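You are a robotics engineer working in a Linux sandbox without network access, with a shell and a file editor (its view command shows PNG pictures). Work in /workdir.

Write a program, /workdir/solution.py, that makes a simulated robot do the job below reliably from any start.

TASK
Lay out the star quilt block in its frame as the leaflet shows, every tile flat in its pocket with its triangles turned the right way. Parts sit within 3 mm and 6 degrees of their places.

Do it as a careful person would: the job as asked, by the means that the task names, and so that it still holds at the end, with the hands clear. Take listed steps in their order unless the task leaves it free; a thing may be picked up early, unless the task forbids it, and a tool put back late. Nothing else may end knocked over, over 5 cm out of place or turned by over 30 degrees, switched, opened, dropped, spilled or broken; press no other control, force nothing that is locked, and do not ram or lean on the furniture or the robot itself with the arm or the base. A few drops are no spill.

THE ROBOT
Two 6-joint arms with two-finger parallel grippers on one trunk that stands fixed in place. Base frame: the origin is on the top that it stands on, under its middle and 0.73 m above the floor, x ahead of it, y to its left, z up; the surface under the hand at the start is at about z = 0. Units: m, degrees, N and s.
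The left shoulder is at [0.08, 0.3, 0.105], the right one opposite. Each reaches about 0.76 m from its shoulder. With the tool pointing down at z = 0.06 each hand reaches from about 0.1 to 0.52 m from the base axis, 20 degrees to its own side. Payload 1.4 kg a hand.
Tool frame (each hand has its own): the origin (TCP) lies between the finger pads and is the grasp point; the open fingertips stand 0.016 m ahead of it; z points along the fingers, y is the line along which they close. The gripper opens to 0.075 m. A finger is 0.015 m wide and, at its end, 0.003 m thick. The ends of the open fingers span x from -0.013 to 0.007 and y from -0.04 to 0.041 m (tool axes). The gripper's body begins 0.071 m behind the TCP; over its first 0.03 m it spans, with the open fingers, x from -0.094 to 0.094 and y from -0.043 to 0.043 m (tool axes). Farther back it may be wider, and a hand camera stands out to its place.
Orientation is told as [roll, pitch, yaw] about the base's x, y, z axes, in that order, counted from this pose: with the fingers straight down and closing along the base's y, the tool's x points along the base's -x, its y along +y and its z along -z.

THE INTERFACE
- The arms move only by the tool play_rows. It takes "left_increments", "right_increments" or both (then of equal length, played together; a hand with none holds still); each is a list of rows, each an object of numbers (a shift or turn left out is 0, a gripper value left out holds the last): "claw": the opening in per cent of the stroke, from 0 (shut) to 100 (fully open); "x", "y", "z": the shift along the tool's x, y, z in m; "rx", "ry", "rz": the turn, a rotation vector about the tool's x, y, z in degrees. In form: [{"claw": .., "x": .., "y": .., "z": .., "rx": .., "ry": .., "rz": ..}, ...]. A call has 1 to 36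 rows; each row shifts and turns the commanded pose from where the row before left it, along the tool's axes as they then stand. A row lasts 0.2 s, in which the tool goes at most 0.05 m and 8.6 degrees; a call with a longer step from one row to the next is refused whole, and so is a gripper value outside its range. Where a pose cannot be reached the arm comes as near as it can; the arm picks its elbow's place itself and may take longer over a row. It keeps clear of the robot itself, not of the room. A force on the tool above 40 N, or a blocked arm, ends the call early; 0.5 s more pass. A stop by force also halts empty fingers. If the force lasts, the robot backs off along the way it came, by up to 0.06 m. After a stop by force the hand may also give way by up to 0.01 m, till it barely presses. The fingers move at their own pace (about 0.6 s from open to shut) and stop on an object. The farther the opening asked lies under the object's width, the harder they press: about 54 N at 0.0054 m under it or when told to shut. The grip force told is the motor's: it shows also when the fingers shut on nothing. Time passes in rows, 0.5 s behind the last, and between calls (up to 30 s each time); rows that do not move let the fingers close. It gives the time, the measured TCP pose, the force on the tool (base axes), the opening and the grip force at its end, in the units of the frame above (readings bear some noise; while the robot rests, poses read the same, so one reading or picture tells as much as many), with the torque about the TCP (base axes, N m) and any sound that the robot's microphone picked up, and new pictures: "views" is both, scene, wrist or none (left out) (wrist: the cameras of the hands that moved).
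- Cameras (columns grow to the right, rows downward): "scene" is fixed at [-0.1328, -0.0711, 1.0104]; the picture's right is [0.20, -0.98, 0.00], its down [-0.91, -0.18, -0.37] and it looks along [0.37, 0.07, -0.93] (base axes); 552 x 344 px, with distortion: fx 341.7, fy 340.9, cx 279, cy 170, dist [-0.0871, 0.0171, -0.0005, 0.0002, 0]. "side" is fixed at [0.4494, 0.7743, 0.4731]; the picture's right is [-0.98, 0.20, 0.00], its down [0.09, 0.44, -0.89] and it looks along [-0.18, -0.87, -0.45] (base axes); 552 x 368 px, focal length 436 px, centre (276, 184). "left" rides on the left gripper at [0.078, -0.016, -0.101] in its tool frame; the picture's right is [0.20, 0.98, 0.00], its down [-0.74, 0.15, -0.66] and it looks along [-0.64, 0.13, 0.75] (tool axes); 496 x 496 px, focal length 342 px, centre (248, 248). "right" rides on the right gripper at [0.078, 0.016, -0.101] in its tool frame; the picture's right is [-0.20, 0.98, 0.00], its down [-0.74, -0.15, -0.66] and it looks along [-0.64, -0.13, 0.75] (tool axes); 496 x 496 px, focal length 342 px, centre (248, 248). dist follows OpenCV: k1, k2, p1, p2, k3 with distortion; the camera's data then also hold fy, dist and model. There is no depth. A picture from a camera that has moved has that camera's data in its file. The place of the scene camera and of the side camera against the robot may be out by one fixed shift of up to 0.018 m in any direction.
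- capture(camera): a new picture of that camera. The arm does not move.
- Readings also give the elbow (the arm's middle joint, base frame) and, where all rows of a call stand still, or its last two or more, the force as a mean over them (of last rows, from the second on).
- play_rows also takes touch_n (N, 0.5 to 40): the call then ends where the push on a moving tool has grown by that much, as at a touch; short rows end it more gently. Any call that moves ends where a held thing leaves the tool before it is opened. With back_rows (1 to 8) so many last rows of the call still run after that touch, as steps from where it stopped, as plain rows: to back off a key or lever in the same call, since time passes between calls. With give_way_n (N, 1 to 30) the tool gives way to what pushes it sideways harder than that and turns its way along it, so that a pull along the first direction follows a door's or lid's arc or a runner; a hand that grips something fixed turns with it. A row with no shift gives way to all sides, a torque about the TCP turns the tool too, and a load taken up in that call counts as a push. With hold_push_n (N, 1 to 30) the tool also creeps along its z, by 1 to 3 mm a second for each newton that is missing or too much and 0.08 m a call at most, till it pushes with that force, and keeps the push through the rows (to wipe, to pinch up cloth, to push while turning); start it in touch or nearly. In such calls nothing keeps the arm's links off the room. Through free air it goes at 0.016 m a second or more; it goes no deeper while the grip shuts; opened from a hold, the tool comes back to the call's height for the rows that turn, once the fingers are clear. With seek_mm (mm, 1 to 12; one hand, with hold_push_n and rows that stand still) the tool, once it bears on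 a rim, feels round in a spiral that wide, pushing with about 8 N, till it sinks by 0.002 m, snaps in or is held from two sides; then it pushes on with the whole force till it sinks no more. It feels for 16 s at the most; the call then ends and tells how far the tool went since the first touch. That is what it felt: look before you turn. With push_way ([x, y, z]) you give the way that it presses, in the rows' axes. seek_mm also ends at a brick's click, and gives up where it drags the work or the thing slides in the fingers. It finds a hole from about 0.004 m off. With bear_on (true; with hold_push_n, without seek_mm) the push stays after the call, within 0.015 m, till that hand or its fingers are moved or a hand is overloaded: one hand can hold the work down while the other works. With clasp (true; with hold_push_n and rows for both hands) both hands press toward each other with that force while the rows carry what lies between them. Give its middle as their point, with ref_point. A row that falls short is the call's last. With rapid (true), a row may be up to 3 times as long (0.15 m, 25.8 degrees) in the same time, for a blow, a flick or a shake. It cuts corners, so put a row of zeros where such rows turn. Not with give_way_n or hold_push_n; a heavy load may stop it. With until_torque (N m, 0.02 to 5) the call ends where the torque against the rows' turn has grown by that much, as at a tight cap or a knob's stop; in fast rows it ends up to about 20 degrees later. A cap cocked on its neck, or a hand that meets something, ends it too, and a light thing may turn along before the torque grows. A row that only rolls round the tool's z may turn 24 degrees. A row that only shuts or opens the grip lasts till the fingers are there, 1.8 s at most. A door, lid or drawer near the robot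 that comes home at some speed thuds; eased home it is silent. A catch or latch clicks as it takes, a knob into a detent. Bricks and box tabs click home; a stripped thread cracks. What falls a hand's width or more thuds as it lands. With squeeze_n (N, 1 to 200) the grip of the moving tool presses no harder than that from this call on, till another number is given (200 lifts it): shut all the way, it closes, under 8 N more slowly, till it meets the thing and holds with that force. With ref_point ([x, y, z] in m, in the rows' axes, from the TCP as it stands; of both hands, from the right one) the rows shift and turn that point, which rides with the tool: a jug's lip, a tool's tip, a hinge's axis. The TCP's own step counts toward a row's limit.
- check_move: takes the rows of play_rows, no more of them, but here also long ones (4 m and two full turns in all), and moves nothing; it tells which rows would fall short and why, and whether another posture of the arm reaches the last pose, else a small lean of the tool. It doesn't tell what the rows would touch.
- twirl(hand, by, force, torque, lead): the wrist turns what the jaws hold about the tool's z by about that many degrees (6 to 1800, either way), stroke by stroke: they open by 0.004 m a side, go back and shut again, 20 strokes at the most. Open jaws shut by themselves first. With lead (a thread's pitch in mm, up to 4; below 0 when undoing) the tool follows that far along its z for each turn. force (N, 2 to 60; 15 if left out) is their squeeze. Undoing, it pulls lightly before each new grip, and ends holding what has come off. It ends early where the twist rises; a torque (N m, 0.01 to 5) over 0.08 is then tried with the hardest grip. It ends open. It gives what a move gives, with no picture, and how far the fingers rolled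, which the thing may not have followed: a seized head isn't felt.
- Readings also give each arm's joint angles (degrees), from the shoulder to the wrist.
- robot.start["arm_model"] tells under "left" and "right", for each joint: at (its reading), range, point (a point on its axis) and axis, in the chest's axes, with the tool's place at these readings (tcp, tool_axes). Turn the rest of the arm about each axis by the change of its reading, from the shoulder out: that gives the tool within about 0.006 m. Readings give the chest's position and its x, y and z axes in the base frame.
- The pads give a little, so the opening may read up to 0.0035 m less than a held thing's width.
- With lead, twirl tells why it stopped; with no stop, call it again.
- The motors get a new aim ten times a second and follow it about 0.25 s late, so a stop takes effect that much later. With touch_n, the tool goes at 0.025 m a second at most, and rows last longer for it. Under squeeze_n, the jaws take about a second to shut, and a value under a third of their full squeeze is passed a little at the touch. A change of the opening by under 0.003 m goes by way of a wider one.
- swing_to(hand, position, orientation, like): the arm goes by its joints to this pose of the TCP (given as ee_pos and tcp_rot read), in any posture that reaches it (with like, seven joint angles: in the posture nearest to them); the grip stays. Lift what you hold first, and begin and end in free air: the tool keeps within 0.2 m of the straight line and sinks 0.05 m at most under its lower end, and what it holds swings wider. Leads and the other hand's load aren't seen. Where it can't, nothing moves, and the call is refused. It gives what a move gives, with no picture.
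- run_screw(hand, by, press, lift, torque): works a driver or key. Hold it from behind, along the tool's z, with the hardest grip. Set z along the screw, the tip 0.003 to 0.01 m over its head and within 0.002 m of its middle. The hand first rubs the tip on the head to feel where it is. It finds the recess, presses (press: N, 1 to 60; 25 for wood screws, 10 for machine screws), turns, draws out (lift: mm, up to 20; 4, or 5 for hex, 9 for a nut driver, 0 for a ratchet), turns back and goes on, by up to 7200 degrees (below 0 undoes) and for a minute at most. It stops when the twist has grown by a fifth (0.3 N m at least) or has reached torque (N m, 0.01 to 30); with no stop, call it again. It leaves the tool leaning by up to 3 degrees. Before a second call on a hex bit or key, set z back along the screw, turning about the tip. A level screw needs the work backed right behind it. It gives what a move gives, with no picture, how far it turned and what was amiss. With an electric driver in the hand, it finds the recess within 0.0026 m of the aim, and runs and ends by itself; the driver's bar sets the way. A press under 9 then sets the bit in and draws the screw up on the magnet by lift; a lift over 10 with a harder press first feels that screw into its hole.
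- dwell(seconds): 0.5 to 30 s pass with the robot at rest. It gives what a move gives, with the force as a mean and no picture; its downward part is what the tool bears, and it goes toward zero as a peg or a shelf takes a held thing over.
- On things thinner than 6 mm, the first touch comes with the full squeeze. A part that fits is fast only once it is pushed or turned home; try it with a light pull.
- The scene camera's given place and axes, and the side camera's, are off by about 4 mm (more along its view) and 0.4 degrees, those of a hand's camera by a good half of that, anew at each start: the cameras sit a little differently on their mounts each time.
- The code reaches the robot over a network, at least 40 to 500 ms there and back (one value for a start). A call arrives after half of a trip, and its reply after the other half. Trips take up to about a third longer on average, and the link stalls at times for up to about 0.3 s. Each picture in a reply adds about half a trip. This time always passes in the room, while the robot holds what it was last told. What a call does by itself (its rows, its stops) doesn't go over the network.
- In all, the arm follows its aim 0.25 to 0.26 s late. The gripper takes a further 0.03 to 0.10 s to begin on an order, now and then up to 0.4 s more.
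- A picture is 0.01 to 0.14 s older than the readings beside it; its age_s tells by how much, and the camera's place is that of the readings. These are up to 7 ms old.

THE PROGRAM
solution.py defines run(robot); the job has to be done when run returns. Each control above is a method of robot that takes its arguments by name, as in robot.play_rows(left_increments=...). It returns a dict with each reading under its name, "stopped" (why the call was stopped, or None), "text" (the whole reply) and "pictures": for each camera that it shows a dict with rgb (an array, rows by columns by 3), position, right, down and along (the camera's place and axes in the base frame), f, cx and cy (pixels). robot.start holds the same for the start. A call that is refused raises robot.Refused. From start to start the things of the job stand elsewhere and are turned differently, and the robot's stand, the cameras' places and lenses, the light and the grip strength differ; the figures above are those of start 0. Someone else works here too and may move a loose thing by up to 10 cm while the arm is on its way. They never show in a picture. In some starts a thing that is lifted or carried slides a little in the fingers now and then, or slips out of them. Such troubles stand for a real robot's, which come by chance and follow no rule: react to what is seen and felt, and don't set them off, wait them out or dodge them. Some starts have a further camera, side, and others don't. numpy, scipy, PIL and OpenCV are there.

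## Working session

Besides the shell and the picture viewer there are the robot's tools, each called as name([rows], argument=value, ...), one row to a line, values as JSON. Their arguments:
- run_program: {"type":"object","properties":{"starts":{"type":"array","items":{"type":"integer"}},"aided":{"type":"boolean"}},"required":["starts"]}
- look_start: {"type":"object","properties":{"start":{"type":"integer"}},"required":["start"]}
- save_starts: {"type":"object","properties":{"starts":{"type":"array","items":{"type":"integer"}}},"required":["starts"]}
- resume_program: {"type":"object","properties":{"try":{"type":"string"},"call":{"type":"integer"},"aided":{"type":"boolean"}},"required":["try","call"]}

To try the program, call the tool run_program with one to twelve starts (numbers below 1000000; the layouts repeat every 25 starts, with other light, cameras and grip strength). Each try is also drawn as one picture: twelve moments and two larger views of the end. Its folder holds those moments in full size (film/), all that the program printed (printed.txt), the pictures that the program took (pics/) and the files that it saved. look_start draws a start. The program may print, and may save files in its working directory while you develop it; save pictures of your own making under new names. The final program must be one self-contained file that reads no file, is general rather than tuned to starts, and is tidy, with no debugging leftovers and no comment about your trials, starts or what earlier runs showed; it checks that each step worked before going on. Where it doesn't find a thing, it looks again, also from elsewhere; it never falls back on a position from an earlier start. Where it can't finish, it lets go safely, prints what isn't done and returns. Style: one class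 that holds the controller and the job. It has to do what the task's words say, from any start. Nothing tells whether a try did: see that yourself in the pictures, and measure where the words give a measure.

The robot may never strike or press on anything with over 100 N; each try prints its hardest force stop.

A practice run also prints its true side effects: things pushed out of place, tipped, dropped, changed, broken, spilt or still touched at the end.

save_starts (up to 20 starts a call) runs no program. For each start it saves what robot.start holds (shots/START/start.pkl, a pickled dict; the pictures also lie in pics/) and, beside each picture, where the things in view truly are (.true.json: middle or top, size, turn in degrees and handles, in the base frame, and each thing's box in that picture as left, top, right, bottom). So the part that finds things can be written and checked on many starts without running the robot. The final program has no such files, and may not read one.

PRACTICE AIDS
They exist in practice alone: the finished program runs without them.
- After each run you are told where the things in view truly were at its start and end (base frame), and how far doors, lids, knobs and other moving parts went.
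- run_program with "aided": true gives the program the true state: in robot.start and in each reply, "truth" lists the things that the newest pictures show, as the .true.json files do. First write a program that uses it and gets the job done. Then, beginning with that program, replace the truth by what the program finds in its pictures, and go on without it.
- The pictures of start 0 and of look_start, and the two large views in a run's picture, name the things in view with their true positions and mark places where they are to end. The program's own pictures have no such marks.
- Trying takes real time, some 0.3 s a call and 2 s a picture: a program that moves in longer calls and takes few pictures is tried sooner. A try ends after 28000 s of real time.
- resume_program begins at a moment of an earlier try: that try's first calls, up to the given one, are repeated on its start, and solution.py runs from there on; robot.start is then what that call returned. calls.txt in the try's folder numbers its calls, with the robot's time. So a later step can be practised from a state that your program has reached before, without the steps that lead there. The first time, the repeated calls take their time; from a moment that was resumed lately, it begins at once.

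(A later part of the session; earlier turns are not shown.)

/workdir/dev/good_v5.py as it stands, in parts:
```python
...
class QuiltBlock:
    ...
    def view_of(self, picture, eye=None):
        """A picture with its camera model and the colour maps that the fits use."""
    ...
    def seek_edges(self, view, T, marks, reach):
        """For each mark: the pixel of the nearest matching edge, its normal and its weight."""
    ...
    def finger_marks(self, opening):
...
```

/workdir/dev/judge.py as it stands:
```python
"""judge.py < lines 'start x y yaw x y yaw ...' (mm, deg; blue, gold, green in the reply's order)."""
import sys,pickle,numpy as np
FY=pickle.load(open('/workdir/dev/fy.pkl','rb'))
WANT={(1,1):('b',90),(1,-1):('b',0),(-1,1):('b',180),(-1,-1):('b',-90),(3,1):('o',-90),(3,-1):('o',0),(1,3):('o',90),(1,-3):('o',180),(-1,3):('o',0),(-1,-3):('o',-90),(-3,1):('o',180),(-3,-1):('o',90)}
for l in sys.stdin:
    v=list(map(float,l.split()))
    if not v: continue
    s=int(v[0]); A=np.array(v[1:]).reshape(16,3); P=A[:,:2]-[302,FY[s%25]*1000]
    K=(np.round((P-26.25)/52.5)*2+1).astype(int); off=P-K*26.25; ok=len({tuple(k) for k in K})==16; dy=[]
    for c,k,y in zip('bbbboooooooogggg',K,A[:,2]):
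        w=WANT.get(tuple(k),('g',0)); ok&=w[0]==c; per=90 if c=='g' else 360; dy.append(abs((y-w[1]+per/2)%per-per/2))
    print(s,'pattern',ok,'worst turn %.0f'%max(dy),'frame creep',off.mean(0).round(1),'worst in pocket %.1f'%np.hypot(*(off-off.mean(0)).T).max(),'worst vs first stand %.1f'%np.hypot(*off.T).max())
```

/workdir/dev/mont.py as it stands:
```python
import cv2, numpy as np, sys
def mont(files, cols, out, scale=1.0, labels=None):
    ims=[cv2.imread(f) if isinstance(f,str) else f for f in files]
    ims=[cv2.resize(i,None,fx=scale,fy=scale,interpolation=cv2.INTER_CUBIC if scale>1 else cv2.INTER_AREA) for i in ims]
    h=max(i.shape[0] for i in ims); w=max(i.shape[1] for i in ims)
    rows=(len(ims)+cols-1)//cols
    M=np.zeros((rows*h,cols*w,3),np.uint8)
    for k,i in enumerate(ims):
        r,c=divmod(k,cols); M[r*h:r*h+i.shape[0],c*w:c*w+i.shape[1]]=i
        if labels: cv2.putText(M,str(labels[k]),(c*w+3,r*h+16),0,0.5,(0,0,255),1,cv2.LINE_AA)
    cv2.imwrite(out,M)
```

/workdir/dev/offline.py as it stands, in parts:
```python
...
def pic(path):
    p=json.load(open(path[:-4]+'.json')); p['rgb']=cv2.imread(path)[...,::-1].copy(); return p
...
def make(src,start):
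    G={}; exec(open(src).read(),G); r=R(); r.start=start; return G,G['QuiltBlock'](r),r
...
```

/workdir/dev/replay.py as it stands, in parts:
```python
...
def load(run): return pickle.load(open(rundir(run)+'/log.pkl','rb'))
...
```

run_program(starts=[109,110,111,112,113,114,115,116,117,118,119,120])

```text
start 109: the program ran to its end; ended at 607 s after 554 calls; force stops 0; side effects: none; picture: runs/028_start109/film.png
truly, at the start (base frame, m): blue pinwheel tile middle [0.222, -0.268, 0.021], turned -5.0 degrees; blue pinwheel tile middle [0.302, -0.342, 0.021], turned -180.0 degrees; blue pinwheel tile middle [0.337, -0.464, 0.017], turned -144.0 degrees; blue pinwheel tile middle [0.382, 0.068, 0.021], turned -91.0 degrees; gold point tile middle [0.188, 0.137, 0.021], turned 144.0 degrees; gold point tile middle [0.444, -0.379, 0.018], turned -43.0 degrees; gold point tile middle [0.222, 0.068, 0.021], turned -93.0 degrees; gold point tile middle [0.302, -0.268, 0.021], turned 2.0 degrees; gold point tile middle [0.255, -0.502, 0.01], turned 159.0 degrees; gold point tile middle [0.202, -0.384, 0.021], turned 154.0 degrees; gold point tile middle [0.322, 0.238, 0.021], turned -73.0 degrees; gold point tile middle [0.284, 0.069, 0.021], turned 83.0 degrees; green square tile middle [0.444, 0.154, 0.018], turned -22.0 degrees; green square tile middle [0.382, -0.268, 0.021], turned 177.0 degrees; green square tile middle [0.317, 0.154, 0.021], turned 155.0 degrees; green square tile middle [0.222, 0.216, 0.021], turned -177.0 degrees
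truly, at the end (base frame, m): blue pinwheel tile middle [0.329, -0.075, 0.029], turned 90.0 degrees; blue pinwheel tile middle [0.329, -0.126, 0.029], turned 0.0 degrees; blue pinwheel tile middle [0.277, -0.073, 0.029], turned 180.0 degrees; blue pinwheel tile middle [0.275, -0.126, 0.029], turned -90.0 degrees; gold point tile middle [0.329, -0.021, 0.029], turned 90.0 degrees; gold point tile middle [0.329, -0.18, 0.029], turned -179.0 degrees; gold point tile middle [0.224, -0.126, 0.029], turned 90.0 degrees; gold point tile middle [0.382, -0.126, 0.029], turned 0.0 degrees; gold point tile middle [0.381, -0.075, 0.029], turned -90.0 degrees; gold point tile middle [0.276, -0.18, 0.029], turned -90.0 degrees; gold point tile middle [0.223, -0.073, 0.029], turned 180.0 degrees; gold point tile middle [0.277, -0.022, 0.029], turned 0.0 degrees; green square tile middle [0.381, -0.18, 0.029], turned 90.0 degrees; green square tile middle [0.222, -0.18, 0.029], turned 180.0 degrees; green square tile middle [0.223, -0.022, 0.029], turned 180.0 degrees; green square tile middle [0.382, -0.021, 0.029], turned 180.0 degrees
The star block is laid out.

start 110: the program ran to its end; ended at 644 s after 605 calls; force stops 0; side effects: none; picture: runs/028_start110/film.png
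truly, at the start (base frame, m): blue pinwheel tile middle [0.222, -0.268, 0.021], turned -5.0 degrees; blue pinwheel tile middle [0.326, -0.363, 0.021], turned -109.0 degrees; blue pinwheel tile middle [0.346, -0.454, 0.019], turned -35.0 degrees; blue pinwheel tile middle [0.382, 0.068, 0.021], turned -91.0 degrees; gold point tile middle [0.149, 0.098, 0.015], turned 96.0 degrees; gold point tile middle [0.403, -0.355, 0.021], turned 120.0 degrees; gold point tile middle [0.128, 0.012, 0.01], turned 29.0 degrees; gold point tile middle [0.293, -0.282, 0.021], turned 133.0 degrees; gold point tile middle [0.222, -0.465, 0.016], turned 87.0 degrees; gold point tile middle [0.223, -0.385, 0.021], turned -176.0 degrees; gold point tile middle [0.288, 0.219, 0.021], turned 56.0 degrees; gold point tile middle [0.247, 0.074, 0.021], turned -173.0 degrees; green square tile middle [0.382, 0.142, 0.021], turned -91.0 degrees; green square tile middle [0.382, -0.268, 0.021], turned 177.0 degrees; green square tile middle [0.302, 0.142, 0.021], turned -178.0 degrees; green square tile middle [0.212, 0.174, 0.021], turned -10.0 degrees
truly, at the end (base frame, m): blue pinwheel tile middle [0.328, -0.127, 0.029], turned 0.0 degrees; blue pinwheel tile middle [0.328, -0.075, 0.029], turned 90.0 degrees; blue pinwheel tile middle [0.276, -0.126, 0.029], turned -90.0 degrees; blue pinwheel tile middle [0.275, -0.074, 0.029], turned -180.0 degrees; gold point tile middle [0.382, -0.127, 0.029], turned 0.0 degrees; gold point tile middle [0.327, -0.021, 0.029], turned 90.0 degrees; gold point tile middle [0.277, -0.18, 0.029], turned -90.0 degrees; gold point tile middle [0.224, -0.128, 0.029], turned 90.0 degrees; gold point tile middle [0.328, -0.18, 0.029], turned -180.0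 degrees; gold point tile middle [0.381, -0.074, 0.029], turned -89.0 degrees; gold point tile middle [0.276, -0.021, 0.029], turned 0.0 degrees; gold point tile middle [0.223, -0.074, 0.029], turned 180.0 degrees; green square tile middle [0.223, -0.179, 0.029], turned -180.0 degrees; green square tile middle [0.382, -0.179, 0.029], turned -180.0 degrees; green square tile middle [0.381, -0.021, 0.029], turned -90.0 degrees; green square tile middle [0.222, -0.022, 0.029], turned -90.0 degrees
The star block is laid out.

start 111: the program ran to its end; ended at 579 s after 577 calls; force stops 0; side effects: none; picture: runs/028_start111/film.png
truly, at the start (base frame, m): blue pinwheel tile middle [0.222, -0.268, 0.021], turned -5.0 degrees; blue pinwheel tile middle [0.302, -0.342, 0.021], turned -180.0 degrees; blue pinwheel tile middle [0.279, -0.421, 0.021], turned -28.0 degrees; blue pinwheel tile middle [0.382, 0.068, 0.021], turned -91.0 degrees; gold point tile middle [0.123, 0.145, 0.01], turned -74.0 degrees; gold point tile middle [0.398, -0.384, 0.021], turned 65.0 degrees; gold point tile middle [0.136, 0.015, 0.01], turned 149.0 degrees; gold point tile middle [0.302, -0.268, 0.021], turned 2.0 degrees; gold point tile middle [0.25, -0.494, 0.01], turned 78.0 degrees; gold point tile middle [0.211, -0.331, 0.021], turned -11.0 degrees; gold point tile middle [0.302, 0.216, 0.021], turned 4.0 degrees; gold point tile middle [0.302, 0.068, 0.021], turned -89.0 degrees; green square tile middle [0.365, 0.155, 0.021], turned -92.0 degrees; green square tile middle [0.367, -0.281, 0.021], turned 175.0 degrees; green square tile middle [0.271, 0.14, 0.021], turned 4.0 degrees; green square tile middle [0.225, 0.237, 0.021], turned 124.0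 degrees
truly, at the end (base frame, m): blue pinwheel tile middle [0.329, -0.127, 0.029], turned 0.0 degrees; blue pinwheel tile middle [0.328, -0.074, 0.029], turned 90.0 degrees; blue pinwheel tile middle [0.276, -0.126, 0.029], turned -90.0 degrees; blue pinwheel tile middle [0.275, -0.074, 0.029], turned -180.0 degrees; gold point tile middle [0.382, -0.074, 0.029], turned -90.0 degrees; gold point tile middle [0.224, -0.127, 0.029], turned 90.0 degrees; gold point tile middle [0.329, -0.179, 0.029], turned -180.0 degrees; gold point tile middle [0.382, -0.125, 0.029], turned 0.0 degrees; gold point tile middle [0.223, -0.075, 0.029], turned -180.0 degrees; gold point tile middle [0.329, -0.021, 0.029], turned 90.0 degrees; gold point tile middle [0.275, -0.021, 0.029], turned 0.0 degrees; gold point tile middle [0.277, -0.18, 0.029], turned -90.0 degrees; green square tile middle [0.382, -0.02, 0.029], turned -180.0 degrees; green square tile middle [0.224, -0.179, 0.029], turned 1.0 degrees; green square tile middle [0.381, -0.179, 0.029], turned -89.0 degrees; green square tile middle [0.223, -0.021, 0.029], turned -180.0 degrees
The star block is laid out.

start 112: the program ran to its end; ended at 587 s after 572 calls; force stops 0; side effects: none; picture: runs/028_start112/film.png
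truly, at the start (base frame, m): blue pinwheel tile middle [0.24, -0.255, 0.021], turned 102.0 degrees; blue pinwheel tile middle [0.284, -0.33, 0.021], turned 0.0 degrees; blue pinwheel tile middle [0.312, -0.477, 0.01], turned -149.0 degrees; blue pinwheel tile middle [0.398, 0.053, 0.021], turned 81.0 degrees; gold point tile middle [0.178, 0.157, 0.021], turned 89.0 degrees; gold point tile middle [0.383, -0.385, 0.021], turned 43.0 degrees; gold point tile middle [0.137, 0.001, 0.01], turned 68.0 degrees; gold point tile middle [0.307, -0.258, 0.021], turned 81.0 degrees; gold point tile middle [0.171, -0.46, 0.017], turned 127.0 degrees; gold point tile middle [0.216, -0.37, 0.021], turned 79.0 degrees; gold point tile middle [0.285, 0.229, 0.021], turned -40.0 degrees; gold point tile middle [0.259, 0.06, 0.021], turned -136.0 degrees; green square tile middle [0.364, 0.158, 0.021], turned 82.0 degrees; green square tile middle [0.397, -0.29, 0.021], turned 91.0 degrees; green square tile middle [0.302, 0.142, 0.021], turned -178.0 degrees; green square tile middle [0.203, 0.237, 0.021], turned -74.0 degrees
truly, at the end (base frame, m): blue pinwheel tile middle [0.275, -0.073, 0.029], turned -180.0 degrees; blue pinwheel tile middle [0.329, -0.127, 0.029], turned 0.0 degrees; blue pinwheel tile middle [0.276, -0.127, 0.029], turned -90.0 degrees; blue pinwheel tile middle [0.329, -0.073, 0.029], turned 90.0 degrees; gold point tile middle [0.275, -0.021, 0.029], turned 0.0 degrees; gold point tile middle [0.381, -0.126, 0.029], turned 0.0 degrees; gold point tile middle [0.382, -0.075, 0.029], turned -90.0 degrees; gold point tile middle [0.329, -0.021, 0.029], turned 90.0 degrees; gold point tile middle [0.277, -0.18, 0.029], turned -90.0 degrees; gold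 point tile middle [0.224, -0.128, 0.029], turned 90.0 degrees; gold point tile middle [0.224, -0.075, 0.029], turned 180.0 degrees; gold point tile middle [0.33, -0.179, 0.029], turned -180.0 degrees; green square tile middle [0.381, -0.021, 0.029], turned 0.0 degrees; green square tile middle [0.382, -0.18, 0.029], turned 90.0 degrees; green square tile middle [0.223, -0.179, 0.029], turned 90.0 degrees; green square tile middle [0.224, -0.021, 0.029], turned -90.0 degrees
The star block is laid out.

start 113: the program ran to its end; ended at 684 s after 658 calls; force stops 0; side effects: none; picture: runs/028_start113/film.png
truly, at the start (base frame, m): blue pinwheel tile middle [0.137, -0.119, 0.01], turned 5.0 degrees; blue pinwheel tile middle [0.267, -0.245, 0.021], turned 138.0 degrees; blue pinwheel tile middle [0.305, -0.327, 0.021], turned -149.0 degrees; blue pinwheel tile middle [0.382, 0.168, 0.021], turned -91.0 degrees; gold point tile middle [0.222, 0.242, 0.021], turned 0.0 degrees; gold point tile middle [0.394, -0.259, 0.021], turned -18.0 degrees; gold point tile middle [0.198, 0.165, 0.021], turned 33.0 degrees; gold point tile middle [0.287, -0.17, 0.021], turned -143.0 degrees; gold point tile middle [0.155, -0.385, 0.01], turned -171.0 degrees; gold point tile middle [0.153, -0.208, 0.017], turned -35.0 degrees; gold point tile middle [0.349, 0.315, 0.021], turned 69.0 degrees; gold point tile middle [0.302, 0.168, 0.021], turned -89.0 degrees; green square tile middle [0.393, 0.231, 0.021], turned 91.0 degrees; green square tile middle [0.382, -0.168, 0.021], turned 177.0 degrees; green square tile middle [0.302, 0.242, 0.021], turned -178.0 degrees; green square tile middle [0.24, 0.332, 0.021], turned 65.0 degrees
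truly, at the end (base frame, m): blue pinwheel tile middle [0.328, 0.026, 0.029], turned 90.0 degrees; blue pinwheel tile middle [0.277, 0.026, 0.029], turned 180.0 degrees; blue pinwheel tile middle [0.33, -0.026, 0.029], turned 0.0 degrees; blue pinwheel tile middle [0.276, -0.025, 0.029], turned -90.0 degrees; gold point tile middle [0.382, -0.025, 0.029], turned 0.0 degrees; gold point tile middle [0.223, 0.026, 0.029], turned 180.0 degrees; gold point tile middle [0.328, 0.08, 0.029], turned 90.0 degrees; gold point tile middle [0.329, -0.079, 0.029], turned 180.0 degrees; gold point tile middle [0.277, -0.08, 0.029], turned -90.0 degrees; gold point tile middle [0.381, 0.027, 0.029], turned -90.0 degrees; gold point tile middle [0.277, 0.08, 0.029], turned 0.0 degrees; gold point tile middle [0.225, -0.025, 0.029], turned 90.0 degrees; green square tile middle [0.223, 0.08, 0.029], turned -90.0 degrees; green square tile middle [0.381, -0.08, 0.029], turned 180.0 degrees; green square tile middle [0.383, 0.079, 0.029], turned 90.0 degrees; green square tile middle [0.224, -0.08, 0.029], turned 0.0 degrees
The star block is laid out.

start 114: the program ran to its end; ended at 680 s after 524 calls; force stops 0; side effects: none; picture: runs/028_start114/film.png
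truly, at the start (base frame, m): blue pinwheel tile middle [0.225, -0.354, 0.021], turned -73.0 degrees; blue pinwheel tile middle [0.331, -0.469, 0.021], turned -106.0 degrees; blue pinwheel tile middle [0.319, -0.559, 0.017], turned -151.0 degrees; blue pinwheel tile middle [0.382, -0.032, 0.021], turned -91.0 degrees; gold point tile middle [0.222, 0.042, 0.021], turned 0.0 degrees; gold point tile middle [0.41, -0.483, 0.021], turned 159.0 degrees; gold point tile middle [0.222, -0.032, 0.021], turned -93.0 degrees; gold point tile middle [0.302, -0.368, 0.021], turned 2.0 degrees; gold point tile middle [0.237, -0.564, 0.017], turned 155.0 degrees; gold point tile middle [0.139, -0.423, 0.01], turned 0.0 degrees; gold point tile middle [0.334, 0.114, 0.021], turned 99.0 degrees; gold point tile middle [0.302, -0.032, 0.021], turned -89.0 degrees; green square tile middle [0.427, 0.065, 0.021], turned 75.0 degrees; green square tile middle [0.382, -0.368, 0.021], turned 177.0 degrees; green square tile middle [0.302, 0.042, 0.021], turned -178.0 degrees; green square tile middle [0.222, 0.116, 0.021], turned -177.0 degrees
truly, at the end (base frame, m): blue pinwheel tile middle [0.329, -0.227, 0.029], turned 0.0 degrees; blue pinwheel tile middle [0.329, -0.175, 0.029], turned 90.0 degrees; blue pinwheel tile middle [0.277, -0.227, 0.029], turned -90.0 degrees; blue pinwheel tile middle [0.278, -0.174, 0.029], turned 180.0 degrees; gold point tile middle [0.383, -0.227, 0.029], turned 0.0 degrees; gold point tile middle [0.33, -0.28, 0.029], turned 180.0 degrees; gold point tile middle [0.276, -0.279, 0.029], turned -90.0 degrees; gold point tile middle [0.331, -0.122, 0.029], turned 90.0 degrees; gold point tile middle [0.382, -0.175, 0.029], turned -90.0 degrees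; gold point tile middle [0.224, -0.226, 0.029], turned 90.0 degrees; gold point tile middle [0.277, -0.121, 0.029], turned 0.0 degrees; gold point tile middle [0.225, -0.175, 0.029], turned 180.0 degrees; green square tile middle [0.225, -0.121, 0.029], turned 179.0 degrees; green square tile middle [0.224, -0.28, 0.029], turned 90.0 degrees; green square tile middle [0.383, -0.281, 0.029], turned 90.0 degrees; green square tile middle [0.382, -0.121, 0.029], turned 90.0 degrees
The star block is laid out.

start 115: the program ran to its end; ended at 613 s after 671 calls; force stops 0; side effects: none; picture: runs/028_start115/film.png
truly, at the start (base frame, m): blue pinwheel tile middle [0.156, -0.223, 0.017], turned -31.0 degrees; blue pinwheel tile middle [0.323, -0.285, 0.021], turned 92.0 degrees; blue pinwheel tile middle [0.34, -0.425, 0.01], turned 102.0 degrees; blue pinwheel tile middle [0.382, 0.118, 0.021], turned -91.0 degrees; gold point tile middle [0.222, 0.192, 0.021], turned 0.0 degrees; gold point tile middle [0.417, -0.301, 0.021], turned 179.0 degrees; gold point tile middle [0.222, 0.118, 0.021], turned -93.0 degrees; gold point tile middle [0.302, -0.218, 0.021], turned 2.0 degrees; gold point tile middle [0.15, -0.418, 0.01], turned -71.0 degrees; gold point tile middle [0.223, -0.333, 0.021], turned -132.0 degrees; gold point tile middle [0.278, 0.278, 0.021], turned 157.0 degrees; gold point tile middle [0.302, 0.118, 0.021], turned -89.0 degrees; green square tile middle [0.411, 0.215, 0.021], turned 146.0 degrees; green square tile middle [0.382, -0.218, 0.021], turned 177.0 degrees; green square tile middle [0.324, 0.201, 0.021], turned -155.0 degrees; green square tile middle [0.146, 0.252, 0.01], turned 11.0 degrees
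truly, at the end (base frame, m): blue pinwheel tile middle [0.328, -0.075, 0.029], turned 0.0 degrees; blue pinwheel tile middle [0.277, -0.024, 0.029], turned -180.0 degrees; blue pinwheel tile middle [0.329, -0.024, 0.029], turned 90.0 degrees; blue pinwheel tile middle [0.276, -0.075, 0.029], turned -90.0 degrees; gold point tile middle [0.329, 0.03, 0.029], turned 90.0 degrees; gold point tile middle [0.277, 0.029, 0.029], turned 0.0 degrees; gold point tile middle [0.329, -0.128, 0.029], turned -180.0 degrees; gold point tile middle [0.225, -0.075, 0.029], turned 90.0 degrees; gold point tile middle [0.382, -0.075, 0.029], turned 0.0 degrees; gold point tile middle [0.277, -0.129, 0.029], turned -90.0 degrees; gold point tile middle [0.382, -0.024, 0.029], turned -90.0 degrees; gold point tile middle [0.223, -0.023, 0.029], turned -180.0 degrees; green square tile middle [0.225, -0.129, 0.029], turned -90.0 degrees; green square tile middle [0.382, -0.129, 0.029], turned -180.0 degrees; green square tile middle [0.382, 0.03, 0.029], turned -180.0 degrees; green square tile middle [0.223, 0.03, 0.029], turned -90.0 degrees
The star block is laid out.

start 116: the program ran to its end; ended at 620 s after 633 calls; force stops 0; side effects: none; picture: runs/028_start116/film.png
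truly, at the start (base frame, m): blue pinwheel tile middle [0.146, -0.177, 0.016], turned -113.0 degrees; blue pinwheel tile middle [0.334, -0.259, 0.021], turned -78.0 degrees; blue pinwheel tile middle [0.326, -0.337, 0.021], turned 116.0 degrees; blue pinwheel tile middle [0.373, 0.162, 0.021], turned 52.0 degrees; gold point tile middle [0.184, 0.271, 0.021], turned 82.0 degrees; gold point tile middle [0.427, -0.271, 0.021], turned 161.0 degrees; gold point tile middle [0.143, 0.189, 0.015], turned 150.0 degrees; gold point tile middle [0.302, -0.168, 0.021], turned 2.0 degrees; gold point tile middle [0.225, -0.377, 0.01], turned -4.0 degrees; gold point tile middle [0.222, -0.242, 0.021], turned -176.0 degrees; gold point tile middle [0.302, 0.316, 0.021], turned 4.0 degrees; gold point tile middle [0.302, 0.168, 0.021], turned -89.0 degrees; green square tile middle [0.376, 0.3, 0.021], turned -155.0 degrees; green square tile middle [0.382, -0.168, 0.021], turned 177.0 degrees; green square tile middle [0.302, 0.242, 0.021], turned -178.0 degrees; green square tile middle [0.206, 0.339, 0.021], turned 76.0 degrees
truly, at the end (base frame, m): blue pinwheel tile middle [0.276, -0.026, 0.029], turned -90.0 degrees; blue pinwheel tile middle [0.329, -0.026, 0.029], turned 0.0 degrees; blue pinwheel tile middle [0.276, 0.025, 0.029], turned -180.0 degrees; blue pinwheel tile middle [0.33, 0.026, 0.029], turned 90.0 degrees; gold point tile middle [0.328, 0.08, 0.029], turned 90.0 degrees; gold point tile middle [0.329, -0.08, 0.029], turned -180.0 degrees; gold point tile middle [0.224, 0.027, 0.029], turned -180.0 degrees; gold point tile middle [0.383, -0.025, 0.029], turned 0.0 degrees; gold point tile middle [0.225, -0.027, 0.029], turned 90.0 degrees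; gold point tile middle [0.278, -0.079, 0.029], turned -90.0 degrees; gold point tile middle [0.277, 0.079, 0.029], turned 0.0 degrees; gold point tile middle [0.383, 0.027, 0.029], turned -90.0 degrees; green square tile middle [0.383, 0.08, 0.029], turned 0.0 degrees; green square tile middle [0.382, -0.079, 0.029], turned -180.0 degrees; green square tile middle [0.224, -0.08, 0.029], turned -180.0 degrees; green square tile middle [0.223, 0.079, 0.029], turned 0.0 degrees
The star block is laid out.

start 117: the program ran to its end; ended at 661 s after 613 calls; force stops 0; side effects: none; picture: runs/028_start117/film.png
truly, at the start (base frame, m): blue pinwheel tile middle [0.222, -0.268, 0.021], turned -5.0 degrees; blue pinwheel tile middle [0.328, -0.386, 0.021], turned -96.0 degrees; blue pinwheel tile middle [0.364, -0.479, 0.01], turned -6.0 degrees; blue pinwheel tile middle [0.382, 0.068, 0.021], turned -91.0 degrees; gold point tile middle [0.222, 0.142, 0.021], turned 0.0 degrees; gold point tile middle [0.475, -0.377, 0.01], turned 64.0 degrees; gold point tile middle [0.222, 0.068, 0.021], turned -93.0 degrees; gold point tile middle [0.302, -0.268, 0.021], turned 2.0 degrees; gold point tile middle [0.201, -0.424, 0.021], turned -158.0 degrees; gold point tile middle [0.222, -0.342, 0.021], turned -176.0 degrees; gold point tile middle [0.254, 0.21, 0.021], turned 162.0 degrees; gold point tile middle [0.302, 0.068, 0.021], turned -89.0 degrees; green square tile middle [0.455, 0.19, 0.016], turned -60.0 degrees; green square tile middle [0.382, -0.268, 0.021], turned 177.0 degrees; green square tile middle [0.302, 0.142, 0.021], turned -178.0 degrees; green square tile middle [0.177, 0.239, 0.021], turned 131.0 degrees
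truly, at the end (base frame, m): blue pinwheel tile middle [0.33, -0.127, 0.029], turned 0.0 degrees; blue pinwheel tile middle [0.33, -0.073, 0.029], turned 90.0 degrees; blue pinwheel tile middle [0.277, -0.126, 0.029], turned -90.0 degrees; blue pinwheel tile middle [0.277, -0.074, 0.029], turned -180.0 degrees; gold point tile middle [0.278, -0.021, 0.029], turned 0.0 degrees; gold point tile middle [0.383, -0.125, 0.029], turned 0.0 degrees; gold point tile middle [0.225, -0.127, 0.029], turned 90.0 degrees; gold point tile middle [0.329, -0.02, 0.029], turned 90.0 degrees; gold point tile middle [0.331, -0.178, 0.029], turned -180.0 degrees; gold point tile middle [0.279, -0.18, 0.029], turned -90.0 degrees; gold point tile middle [0.225, -0.073, 0.029], turned -180.0 degrees; gold point tile middle [0.382, -0.074, 0.029], turned -90.0 degrees; green square tile middle [0.225, -0.179, 0.029], turned -90.0 degrees; green square tile middle [0.384, -0.179, 0.029], turned -180.0 degrees; green square tile middle [0.224, -0.021, 0.029], turned 90.0 degrees; green square tile middle [0.382, -0.02, 0.029], turned 0.0 degrees
The star block is laid out.

start 118: the program ran to its end; ended at 605 s after 558 calls; force stops 0; side effects: none; picture: runs/028_start118/film.png
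truly, at the start (base frame, m): blue pinwheel tile middle [0.184, -0.357, 0.021], turned 48.0 degrees; blue pinwheel tile middle [0.325, -0.445, 0.021], turned -154.0 degrees; blue pinwheel tile middle [0.324, -0.557, 0.018], turned 45.0 degrees; blue pinwheel tile middle [0.382, -0.032, 0.021], turned -91.0 degrees; gold point tile middle [0.186, 0.021, 0.021], turned -180.0 degrees; gold point tile middle [0.415, -0.531, 0.021], turned 52.0 degrees; gold point tile middle [0.138, -0.055, 0.01], turned 108.0 degrees; gold point tile middle [0.302, -0.368, 0.021], turned 2.0 degrees; gold point tile middle [0.206, -0.596, 0.01], turned 67.0 degrees; gold point tile middle [0.148, -0.452, 0.015], turned 85.0 degrees; gold point tile middle [0.294, 0.129, 0.021], turned -98.0 degrees; gold point tile middle [0.302, -0.032, 0.021], turned -89.0 degrees; green square tile middle [0.397, 0.027, 0.021], turned -7.0 degrees; green square tile middle [0.382, -0.368, 0.021], turned 177.0 degrees; green square tile middle [0.302, 0.042, 0.021], turned -178.0 degrees; green square tile middle [0.148, 0.086, 0.016], turned -105.0 degrees
truly, at the end (base frame, m): blue pinwheel tile middle [0.328, -0.226, 0.029], turned 0.0 degrees; blue pinwheel tile middle [0.275, -0.227, 0.029], turned -90.0 degrees; blue pinwheel tile middle [0.328, -0.174, 0.029], turned 90.0 degrees; blue pinwheel tile middle [0.277, -0.173, 0.029], turned 180.0 degrees; gold point tile middle [0.224, -0.175, 0.029], turned 180.0 degrees; gold point tile middle [0.328, -0.122, 0.029], turned 90.0 degrees; gold point tile middle [0.223, -0.226, 0.029], turned 90.0 degrees; gold point tile middle [0.275, -0.122, 0.029], turned 0.0 degrees; gold point tile middle [0.277, -0.279, 0.029], turned -90.0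 degrees; gold point tile middle [0.328, -0.28, 0.029], turned 180.0 degrees; gold point tile middle [0.382, -0.227, 0.029], turned 0.0 degrees; gold point tile middle [0.382, -0.174, 0.029], turned -90.0 degrees; green square tile middle [0.381, -0.279, 0.029], turned 90.0 degrees; green square tile middle [0.223, -0.28, 0.029], turned 90.0 degrees; green square tile middle [0.223, -0.121, 0.029], turned -180.0 degrees; green square tile middle [0.382, -0.122, 0.029], turned 0.0 degrees
The star block is laid out.

start 119: the program ran to its end; ended at 724 s after 573 calls; force stops 0; side effects: none; picture: runs/028_start119/film.png
truly, at the start (base frame, m): blue pinwheel tile middle [0.145, -0.035, 0.01], turned 87.0 degrees; blue pinwheel tile middle [0.302, -0.142, 0.021], turned -180.0 degrees; blue pinwheel tile middle [0.351, -0.21, 0.021], turned 113.0 degrees; blue pinwheel tile middle [0.382, 0.268, 0.021], turned -91.0 degrees; gold point tile middle [0.192, 0.338, 0.021], turned 133.0 degrees; gold point tile middle [0.382, -0.142, 0.021], turned 4.0 degrees; gold point tile middle [0.233, 0.27, 0.021], turned -92.0 degrees; gold point tile middle [0.309, -0.061, 0.021], turned 114.0 degrees; gold point tile middle [0.193, -0.293, 0.01], turned -96.0 degrees; gold point tile middle [0.135, -0.188, 0.01], turned -126.0 degrees; gold point tile middle [0.314, 0.41, 0.021], turned -53.0 degrees; gold point tile middle [0.302, 0.268, 0.021], turned -89.0 degrees; green square tile middle [0.381, 0.361, 0.021], turned 91.0 degrees; green square tile middle [0.382, -0.068, 0.021], turned 177.0 degrees; green square tile middle [0.302, 0.342, 0.021], turned -178.0 degrees; green square tile middle [0.131, 0.431, 0.01], turned -21.0 degrees
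truly, at the end (base frame, m): blue pinwheel tile middle [0.328, 0.126, 0.029], turned 90.0 degrees; blue pinwheel tile middle [0.276, 0.074, 0.029], turned -90.0 degrees; blue pinwheel tile middle [0.275, 0.126, 0.029], turned -180.0 degrees; blue pinwheel tile middle [0.328, 0.073, 0.029], turned 0.0 degrees; gold point tile middle [0.275, 0.179, 0.029], turned 0.0 degrees; gold point tile middle [0.382, 0.074, 0.029], turned 0.0 degrees; gold point tile middle [0.277, 0.02, 0.029], turned -90.0 degrees; gold point tile middle [0.329, 0.021, 0.029], turned 180.0 degrees; gold point tile middle [0.224, 0.073, 0.029], turned 90.0 degrees; gold point tile middle [0.381, 0.125, 0.029], turned -90.0 degrees; gold point tile middle [0.327, 0.178, 0.029], turned 90.0 degrees; gold point tile middle [0.223, 0.125, 0.029], turned -180.0 degrees; green square tile middle [0.222, 0.021, 0.029], turned 90.0 degrees; green square tile middle [0.38, 0.02, 0.029], turned -180.0 degrees; green square tile middle [0.223, 0.179, 0.029], turned 90.0 degrees; green square tile middle [0.381, 0.179, 0.029], turned 0.0 degrees
The star block is laid out.

start 120: the program ran to its end; ended at 775 s after 707 calls; force stops 0; side effects: none; picture: runs/028_start120/film.png
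truly, at the start (base frame, m): blue pinwheel tile middle [0.157, -0.074, 0.016], turned 0.0 degrees; blue pinwheel tile middle [0.302, -0.142, 0.021], turned -180.0 degrees; blue pinwheel tile middle [0.294, -0.284, 0.01], turned 104.0 degrees; blue pinwheel tile middle [0.382, 0.268, 0.021], turned -91.0 degrees; gold point tile middle [0.151, 0.331, 0.016], turned 133.0 degrees; gold point tile middle [0.376, -0.208, 0.021], turned -126.0 degrees; gold point tile middle [0.139, 0.248, 0.01], turned -171.0 degrees; gold point tile middle [0.302, -0.068, 0.021], turned 2.0 degrees; gold point tile middle [0.224, -0.273, 0.01], turned 179.0 degrees; gold point tile middle [0.178, -0.181, 0.021], turned -32.0 degrees; gold point tile middle [0.288, 0.419, 0.021], turned -11.0 degrees; gold point tile middle [0.302, 0.268, 0.021], turned -89.0 degrees; green square tile middle [0.367, 0.362, 0.021], turned -174.0 degrees; green square tile middle [0.382, -0.068, 0.021], turned 177.0 degrees; green square tile middle [0.289, 0.346, 0.021], turned 58.0 degrees; green square tile middle [0.153, 0.434, 0.017], turned -54.0 degrees
truly, at the end (base frame, m): blue pinwheel tile middle [0.33, 0.127, 0.029], turned 90.0 degrees; blue pinwheel tile middle [0.276, 0.074, 0.029], turned -89.0 degrees; blue pinwheel tile middle [0.328, 0.075, 0.029], turned 0.0 degrees; blue pinwheel tile middle [0.276, 0.126, 0.029], turned -180.0 degrees; gold point tile middle [0.277, 0.18, 0.029], turned 0.0 degrees; gold point tile middle [0.277, 0.021, 0.029], turned -90.0 degrees; gold point tile middle [0.224, 0.127, 0.029], turned -180.0 degrees; gold point tile middle [0.382, 0.075, 0.029], turned 0.0 degrees; gold point tile middle [0.328, 0.021, 0.029], turned -180.0 degrees;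 gold point tile middle [0.224, 0.073, 0.029], turned 90.0 degrees; gold point tile middle [0.328, 0.179, 0.029], turned 90.0 degrees; gold point tile middle [0.382, 0.128, 0.029], turned -90.0 degrees; green square tile middle [0.223, 0.18, 0.029], turned -180.0 degrees; green square tile middle [0.381, 0.021, 0.029], turned -180.0 degrees; green square tile middle [0.382, 0.179, 0.029], turned 90.0 degrees; green square tile middle [0.223, 0.022, 0.029], turned 90.0 degrees
The star block is laid out.
```

```bash
cd /workdir/dev && python judge.py <<'EOF'
109 329 -75 90 329 -126 0 277 -73 180 275 -126 -90 329 -21 90 329 -180 -179 224 -126 90 382 -126 0 381 -75 -90 276 -180 -90 223 -73 180 277 -22 0 381 -180 90 222 -180 180 223 -22 180 382 -21 180
110 328 -127 0 328 -75 90 276 -126 -90 275 -74 -180 382 -127 0 327 -21 90 277 -180 -90 224 -128 90 328 -180 -180 381 -74 -89 276 -21 0 223 -74 180 223 -179 -180 382 -179 -180 381 -21 -90 222 -22 -90
111 329 -127 0 328 -74 90 276 -126 -90 275 -74 -180 382 -74 -90 224 -127 90 329 -179 -180 382 -125 0 223 -75 -180 329 -21 90 275 -21 0 277 -180 -90 382 -20 -180 224 -179 1 381 -179 -89 223 -21 -180
112 275 -73 -180 329 -127 0 276 -127 -90 329 -73 90 275 -21 0 381 -126 0 382 -75 -90 329 -21 90 277 -180 -90 224 -128 90 224 -75 180 330 -179 -180 381 -21 0 382 -180 90 223 -179 90 224 -21 -90
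113 328 26 90 277 26 180 330 -26 0 276 -25 -90 382 -25 0 223 26 180 328 80 90 329 -79 180 277 -80 -90 381 27 -90 277 80 0 225 -25 90 223 80 -90 381 -80 180 383 79 90 224 -80 0
114 329 -227 0 329 -175 90 277 -227 -90 278 -174 180 383 -227 0 330 -280 180 276 -279 -90 331 -122 90 382 -175 -90 224 -226 90 277 -121 0 225 -175 180 225 -121 179 224 -280 90 383 -281 90 382 -121 90
115 328 -75 0 277 -24 -180 329 -24 90 276 -75 -90 329 30 90 277 29 0 329 -128 -180 225 -75 90 382 -75 0 277 -129 -90 382 -24 -90 223 -23 -180 225 -129 -90 382 -129 -180 382 30 -180 223 30 -90
116 276 -26 -90 329 -26 0 276 25 -180 330 26 90 328 80 90 329 -80 -180 224 27 -180 383 -25 0 225 -27 90 278 -79 -90 277 79 0 383 27 -90 383 80 0 382 -79 -180 224 -80 -180 223 79 0
117 330 -127 0 330 -73 90 277 -126 -90 277 -74 -180 278 -21 0 383 -125 0 225 -127 90 329 -20 90 331 -178 -180 279 -180 -90 225 -73 -180 382 -74 -90 225 -179 -90 384 -179 -180 224 -21 90 382 -20 0
118 328 -226 0 275 -227 -90 328 -174 90 277 -173 180 224 -175 180 328 -122 90 223 -226 90 275 -122 0 277 -279 -90 328 -280 180 382 -227 0 382 -174 -90 381 -279 90 223 -280 90 223 -121 -180 382 -122 0
119 328 126 90 276 74 -90 275 126 -180 328 73 0 275 179 0 382 74 0 277 20 -90 329 21 180 224 73 90 381 125 -90 327 178 90 223 125 -180 222 21 90 380 20 -180 223 179 90 381 179 0
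120 330 127 90 276 74 -89 328 75 0 276 126 -180 277 180 0 277 21 -90 224 127 -180 382 75 0 328 21 -180 224 73 90 328 179 90 382 128 -90 223 180 -180 381 21 -180 382 179 90 223 22 90
EOF
cat > story.py <<'EOF'
"""story.py RUN... : holds of an unlogged run, from finger openings in its pictures and the pattern of its calls."""
import sys,glob,json,os,re,numpy as np,cv2
from offline import *
start=load('026_start96')[0][2]
def story(d):
    st=dict(start,pictures={n:pic(d+'/pics/000_'+n+'.png') for n in ('left','right')}); G,j,r=make('/workdir/dev/good_v5.py',st)
    fs=sorted([f for f in glob.glob(d+'/pics/*.png') if re.search('left|right',f) and '/000_' not in f],key=lambda f:int(os.path.basename(f).split('_')[0]))
    allp=sorted([f for f in glob.glob(d+'/pics/*.png') if '/000_' not in f],key=lambda f:int(os.path.basename(f).split('_')[0]))
    calls=[l.split()[-1][:2] for l in open(d+'/calls.txt')]; caps=[i for i,c in enumerate(calls) if c=='ca']; at=dict(zip(allp,caps))
    seq=[]
    for f in fs:
        arm=j.arms['right' in os.path.basename(f)]; v=j.view_of(pic(f),arm.mount); W=np.arange(0.040,0.0761,0.001)
        sc=[j.seek_edges(v,np.eye(4),j.finger_marks(w),1)[2].sum() for w in W]; w=W[np.argmax(np.convolve(sc,[.5,1,.5],'same'))]
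        seq.append((f,'H' if w<0.0465 else 'a' if w<0.068 else '.'))
    events=[]
    for (f,a),(g,b) in zip(seq,seq[1:]):
        between=calls[at[f]+1:at[g]]
        if a=='H' and b!='H' and 'ch' in between: events.append(('lost hold',os.path.basename(f)))
        if a=='a' and b=='.' and between.count('pl')>=4 and between.count('ch')>=1: events.append(('no hold after approach',os.path.basename(f)))
    s=''.join(c for _,c in seq)
    return os.path.basename(d),len(re.findall('H+',s)),events,s
if __name__=='__main__':
    from multiprocessing import Pool
    with Pool(2) as p:
        for r in p.imap(story,[d for run in sys.argv[1:] for d in sorted(glob.glob(f'/workdir/runs/{run}*'))]): print(*r[:3], r[3] if r[2] else '')
EOF
export OMP_NUM_THREADS=1 OPENBLAS_NUM_THREADS=1; time python story.py 027_ 028_
```

```text
109 pattern True worst turn 1 frame creep [ 0.4 -0.4] worst in pocket 1.9 worst vs first stand 1.8
110 pattern True worst turn 1 frame creep [ 0.1 -0.5] worst in pocket 1.5 worst vs first stand 1.9
111 pattern True worst turn 1 frame creep [ 0.4 -0.1] worst in pocket 1.6 worst vs first stand 1.8
112 pattern True worst turn 0 frame creep [ 0.6 -0.4] worst in pocket 1.7 worst vs first stand 1.9
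113 pattern True worst turn 0 frame creep [0.8 0.2] worst in pocket 1.6 worst vs first stand 2.3
114 pattern True worst turn 1 frame creep [ 1.4 -0.7] worst in pocket 1.8 worst vs first stand 3.2
115 pattern True worst turn 0 frame creep [0.9 0.6] worst in pocket 1.3 worst vs first stand 2.2
116 pattern True worst turn 0 frame creep [1.1 0.1] worst in pocket 1.8 worst vs first stand 2.6
117 pattern True worst turn 0 frame creep [1.8 0.2] worst in pocket 2.0 worst vs first stand 3.5
118 pattern True worst turn 0 frame creep [ 0.2 -0.4] worst in pocket 1.6 worst vs first stand 1.5
119 pattern True worst turn 0 frame creep [-0.1 -0.4] worst in pocket 1.5 worst vs first stand 1.8
120 pattern True worst turn 1 frame creep [0.6 0.5] worst in pocket 1.4 worst vs first stand 2.2
027_start100 17 [] 
027_start101 6 [] 
027_start102 16 [] 
027_start103 16 [] 
027_start104 16 [] 
027_start105 16 [] 
027_start106 17 [] 
027_start107 16 [] 
027_start108 16 [] 
027_start96 16 [] 
027_start98 16 [] 
027_start99 16 [] 
028_start109 17 [] 
028_start110 16 [] 
028_start111 16 [] 
028_start112 16 [] 
028_start113 17 [] 
028_start114 16 [] 
028_start115 17 [] 
028_start116 16 [] 
028_start117 17 [] 
028_start118 16 [] 
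028_start119 16 [] 
028_start120 17 [] 
real	1m31.512s
user	2m46.633s
sys	0m7.452s
```

View /workdir/runs/028_start117/film.png

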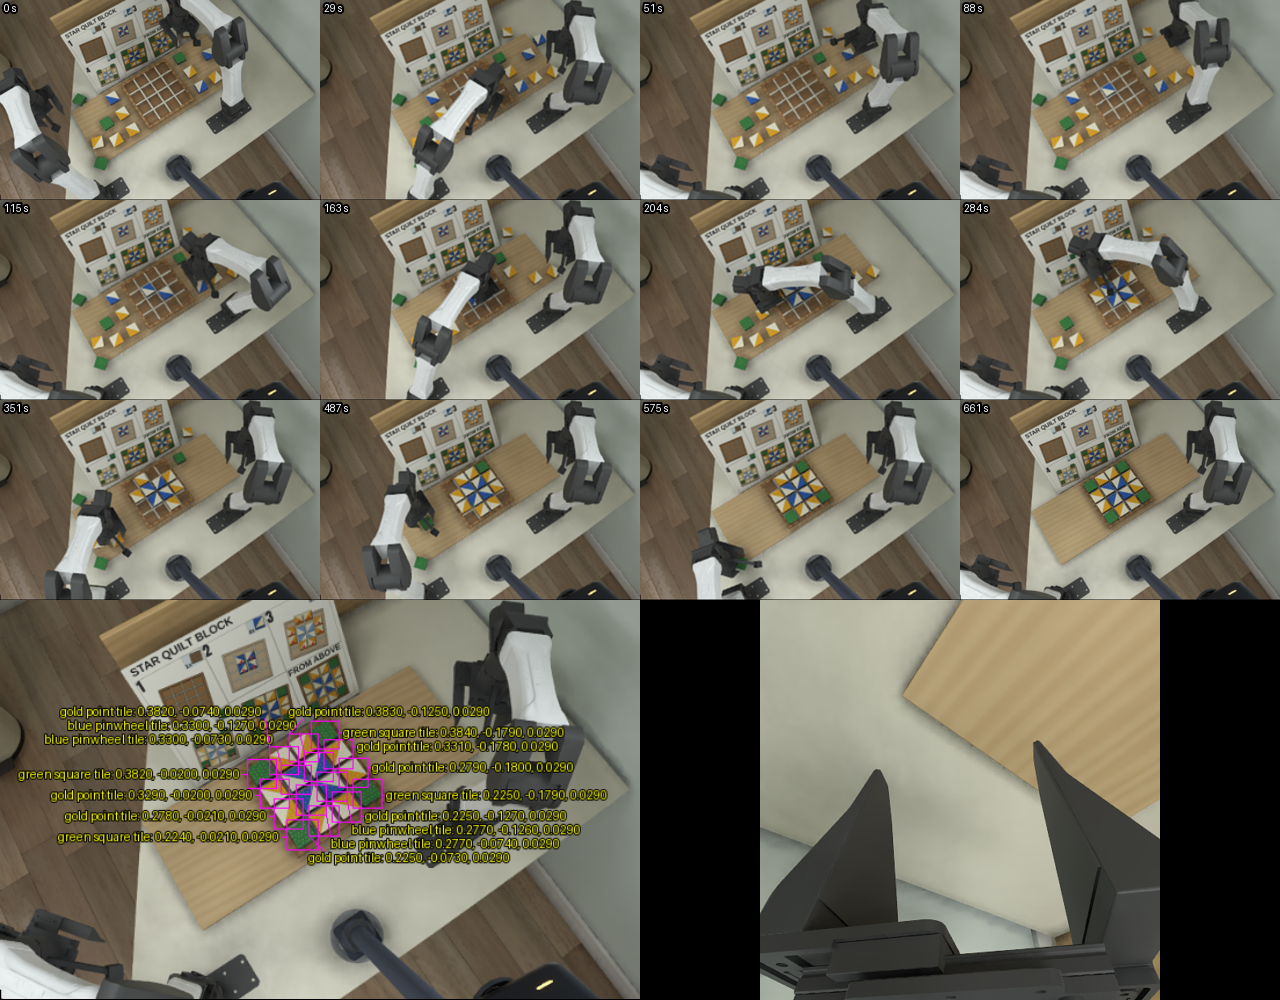

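```bash
cd /workdir && ls runs/028_start117/film; ls runs/028_start117/pics/*.png | xargs -n1 basename | sort -n | tail -5
```

```text
00_0s.png
01_29s.png
02_51s.png
03_88s.png
04_115s.png
05_163s.png
06_204s.png
07_284s.png
08_351s.png
09_487s.png
10_575s.png
11_661s.png
646_right.png
649_right.png
653_right.png
656_right.png
659_right.png
```

```bash
cd /workdir && cmp solution.py dev/good_v5.py && echo same
grep -n -i -E "open\(|pickle|truth|trial|start [0-9]|TODO|debug" solution.py; grep -c "^class " solution.py
```

```text
same
1
```

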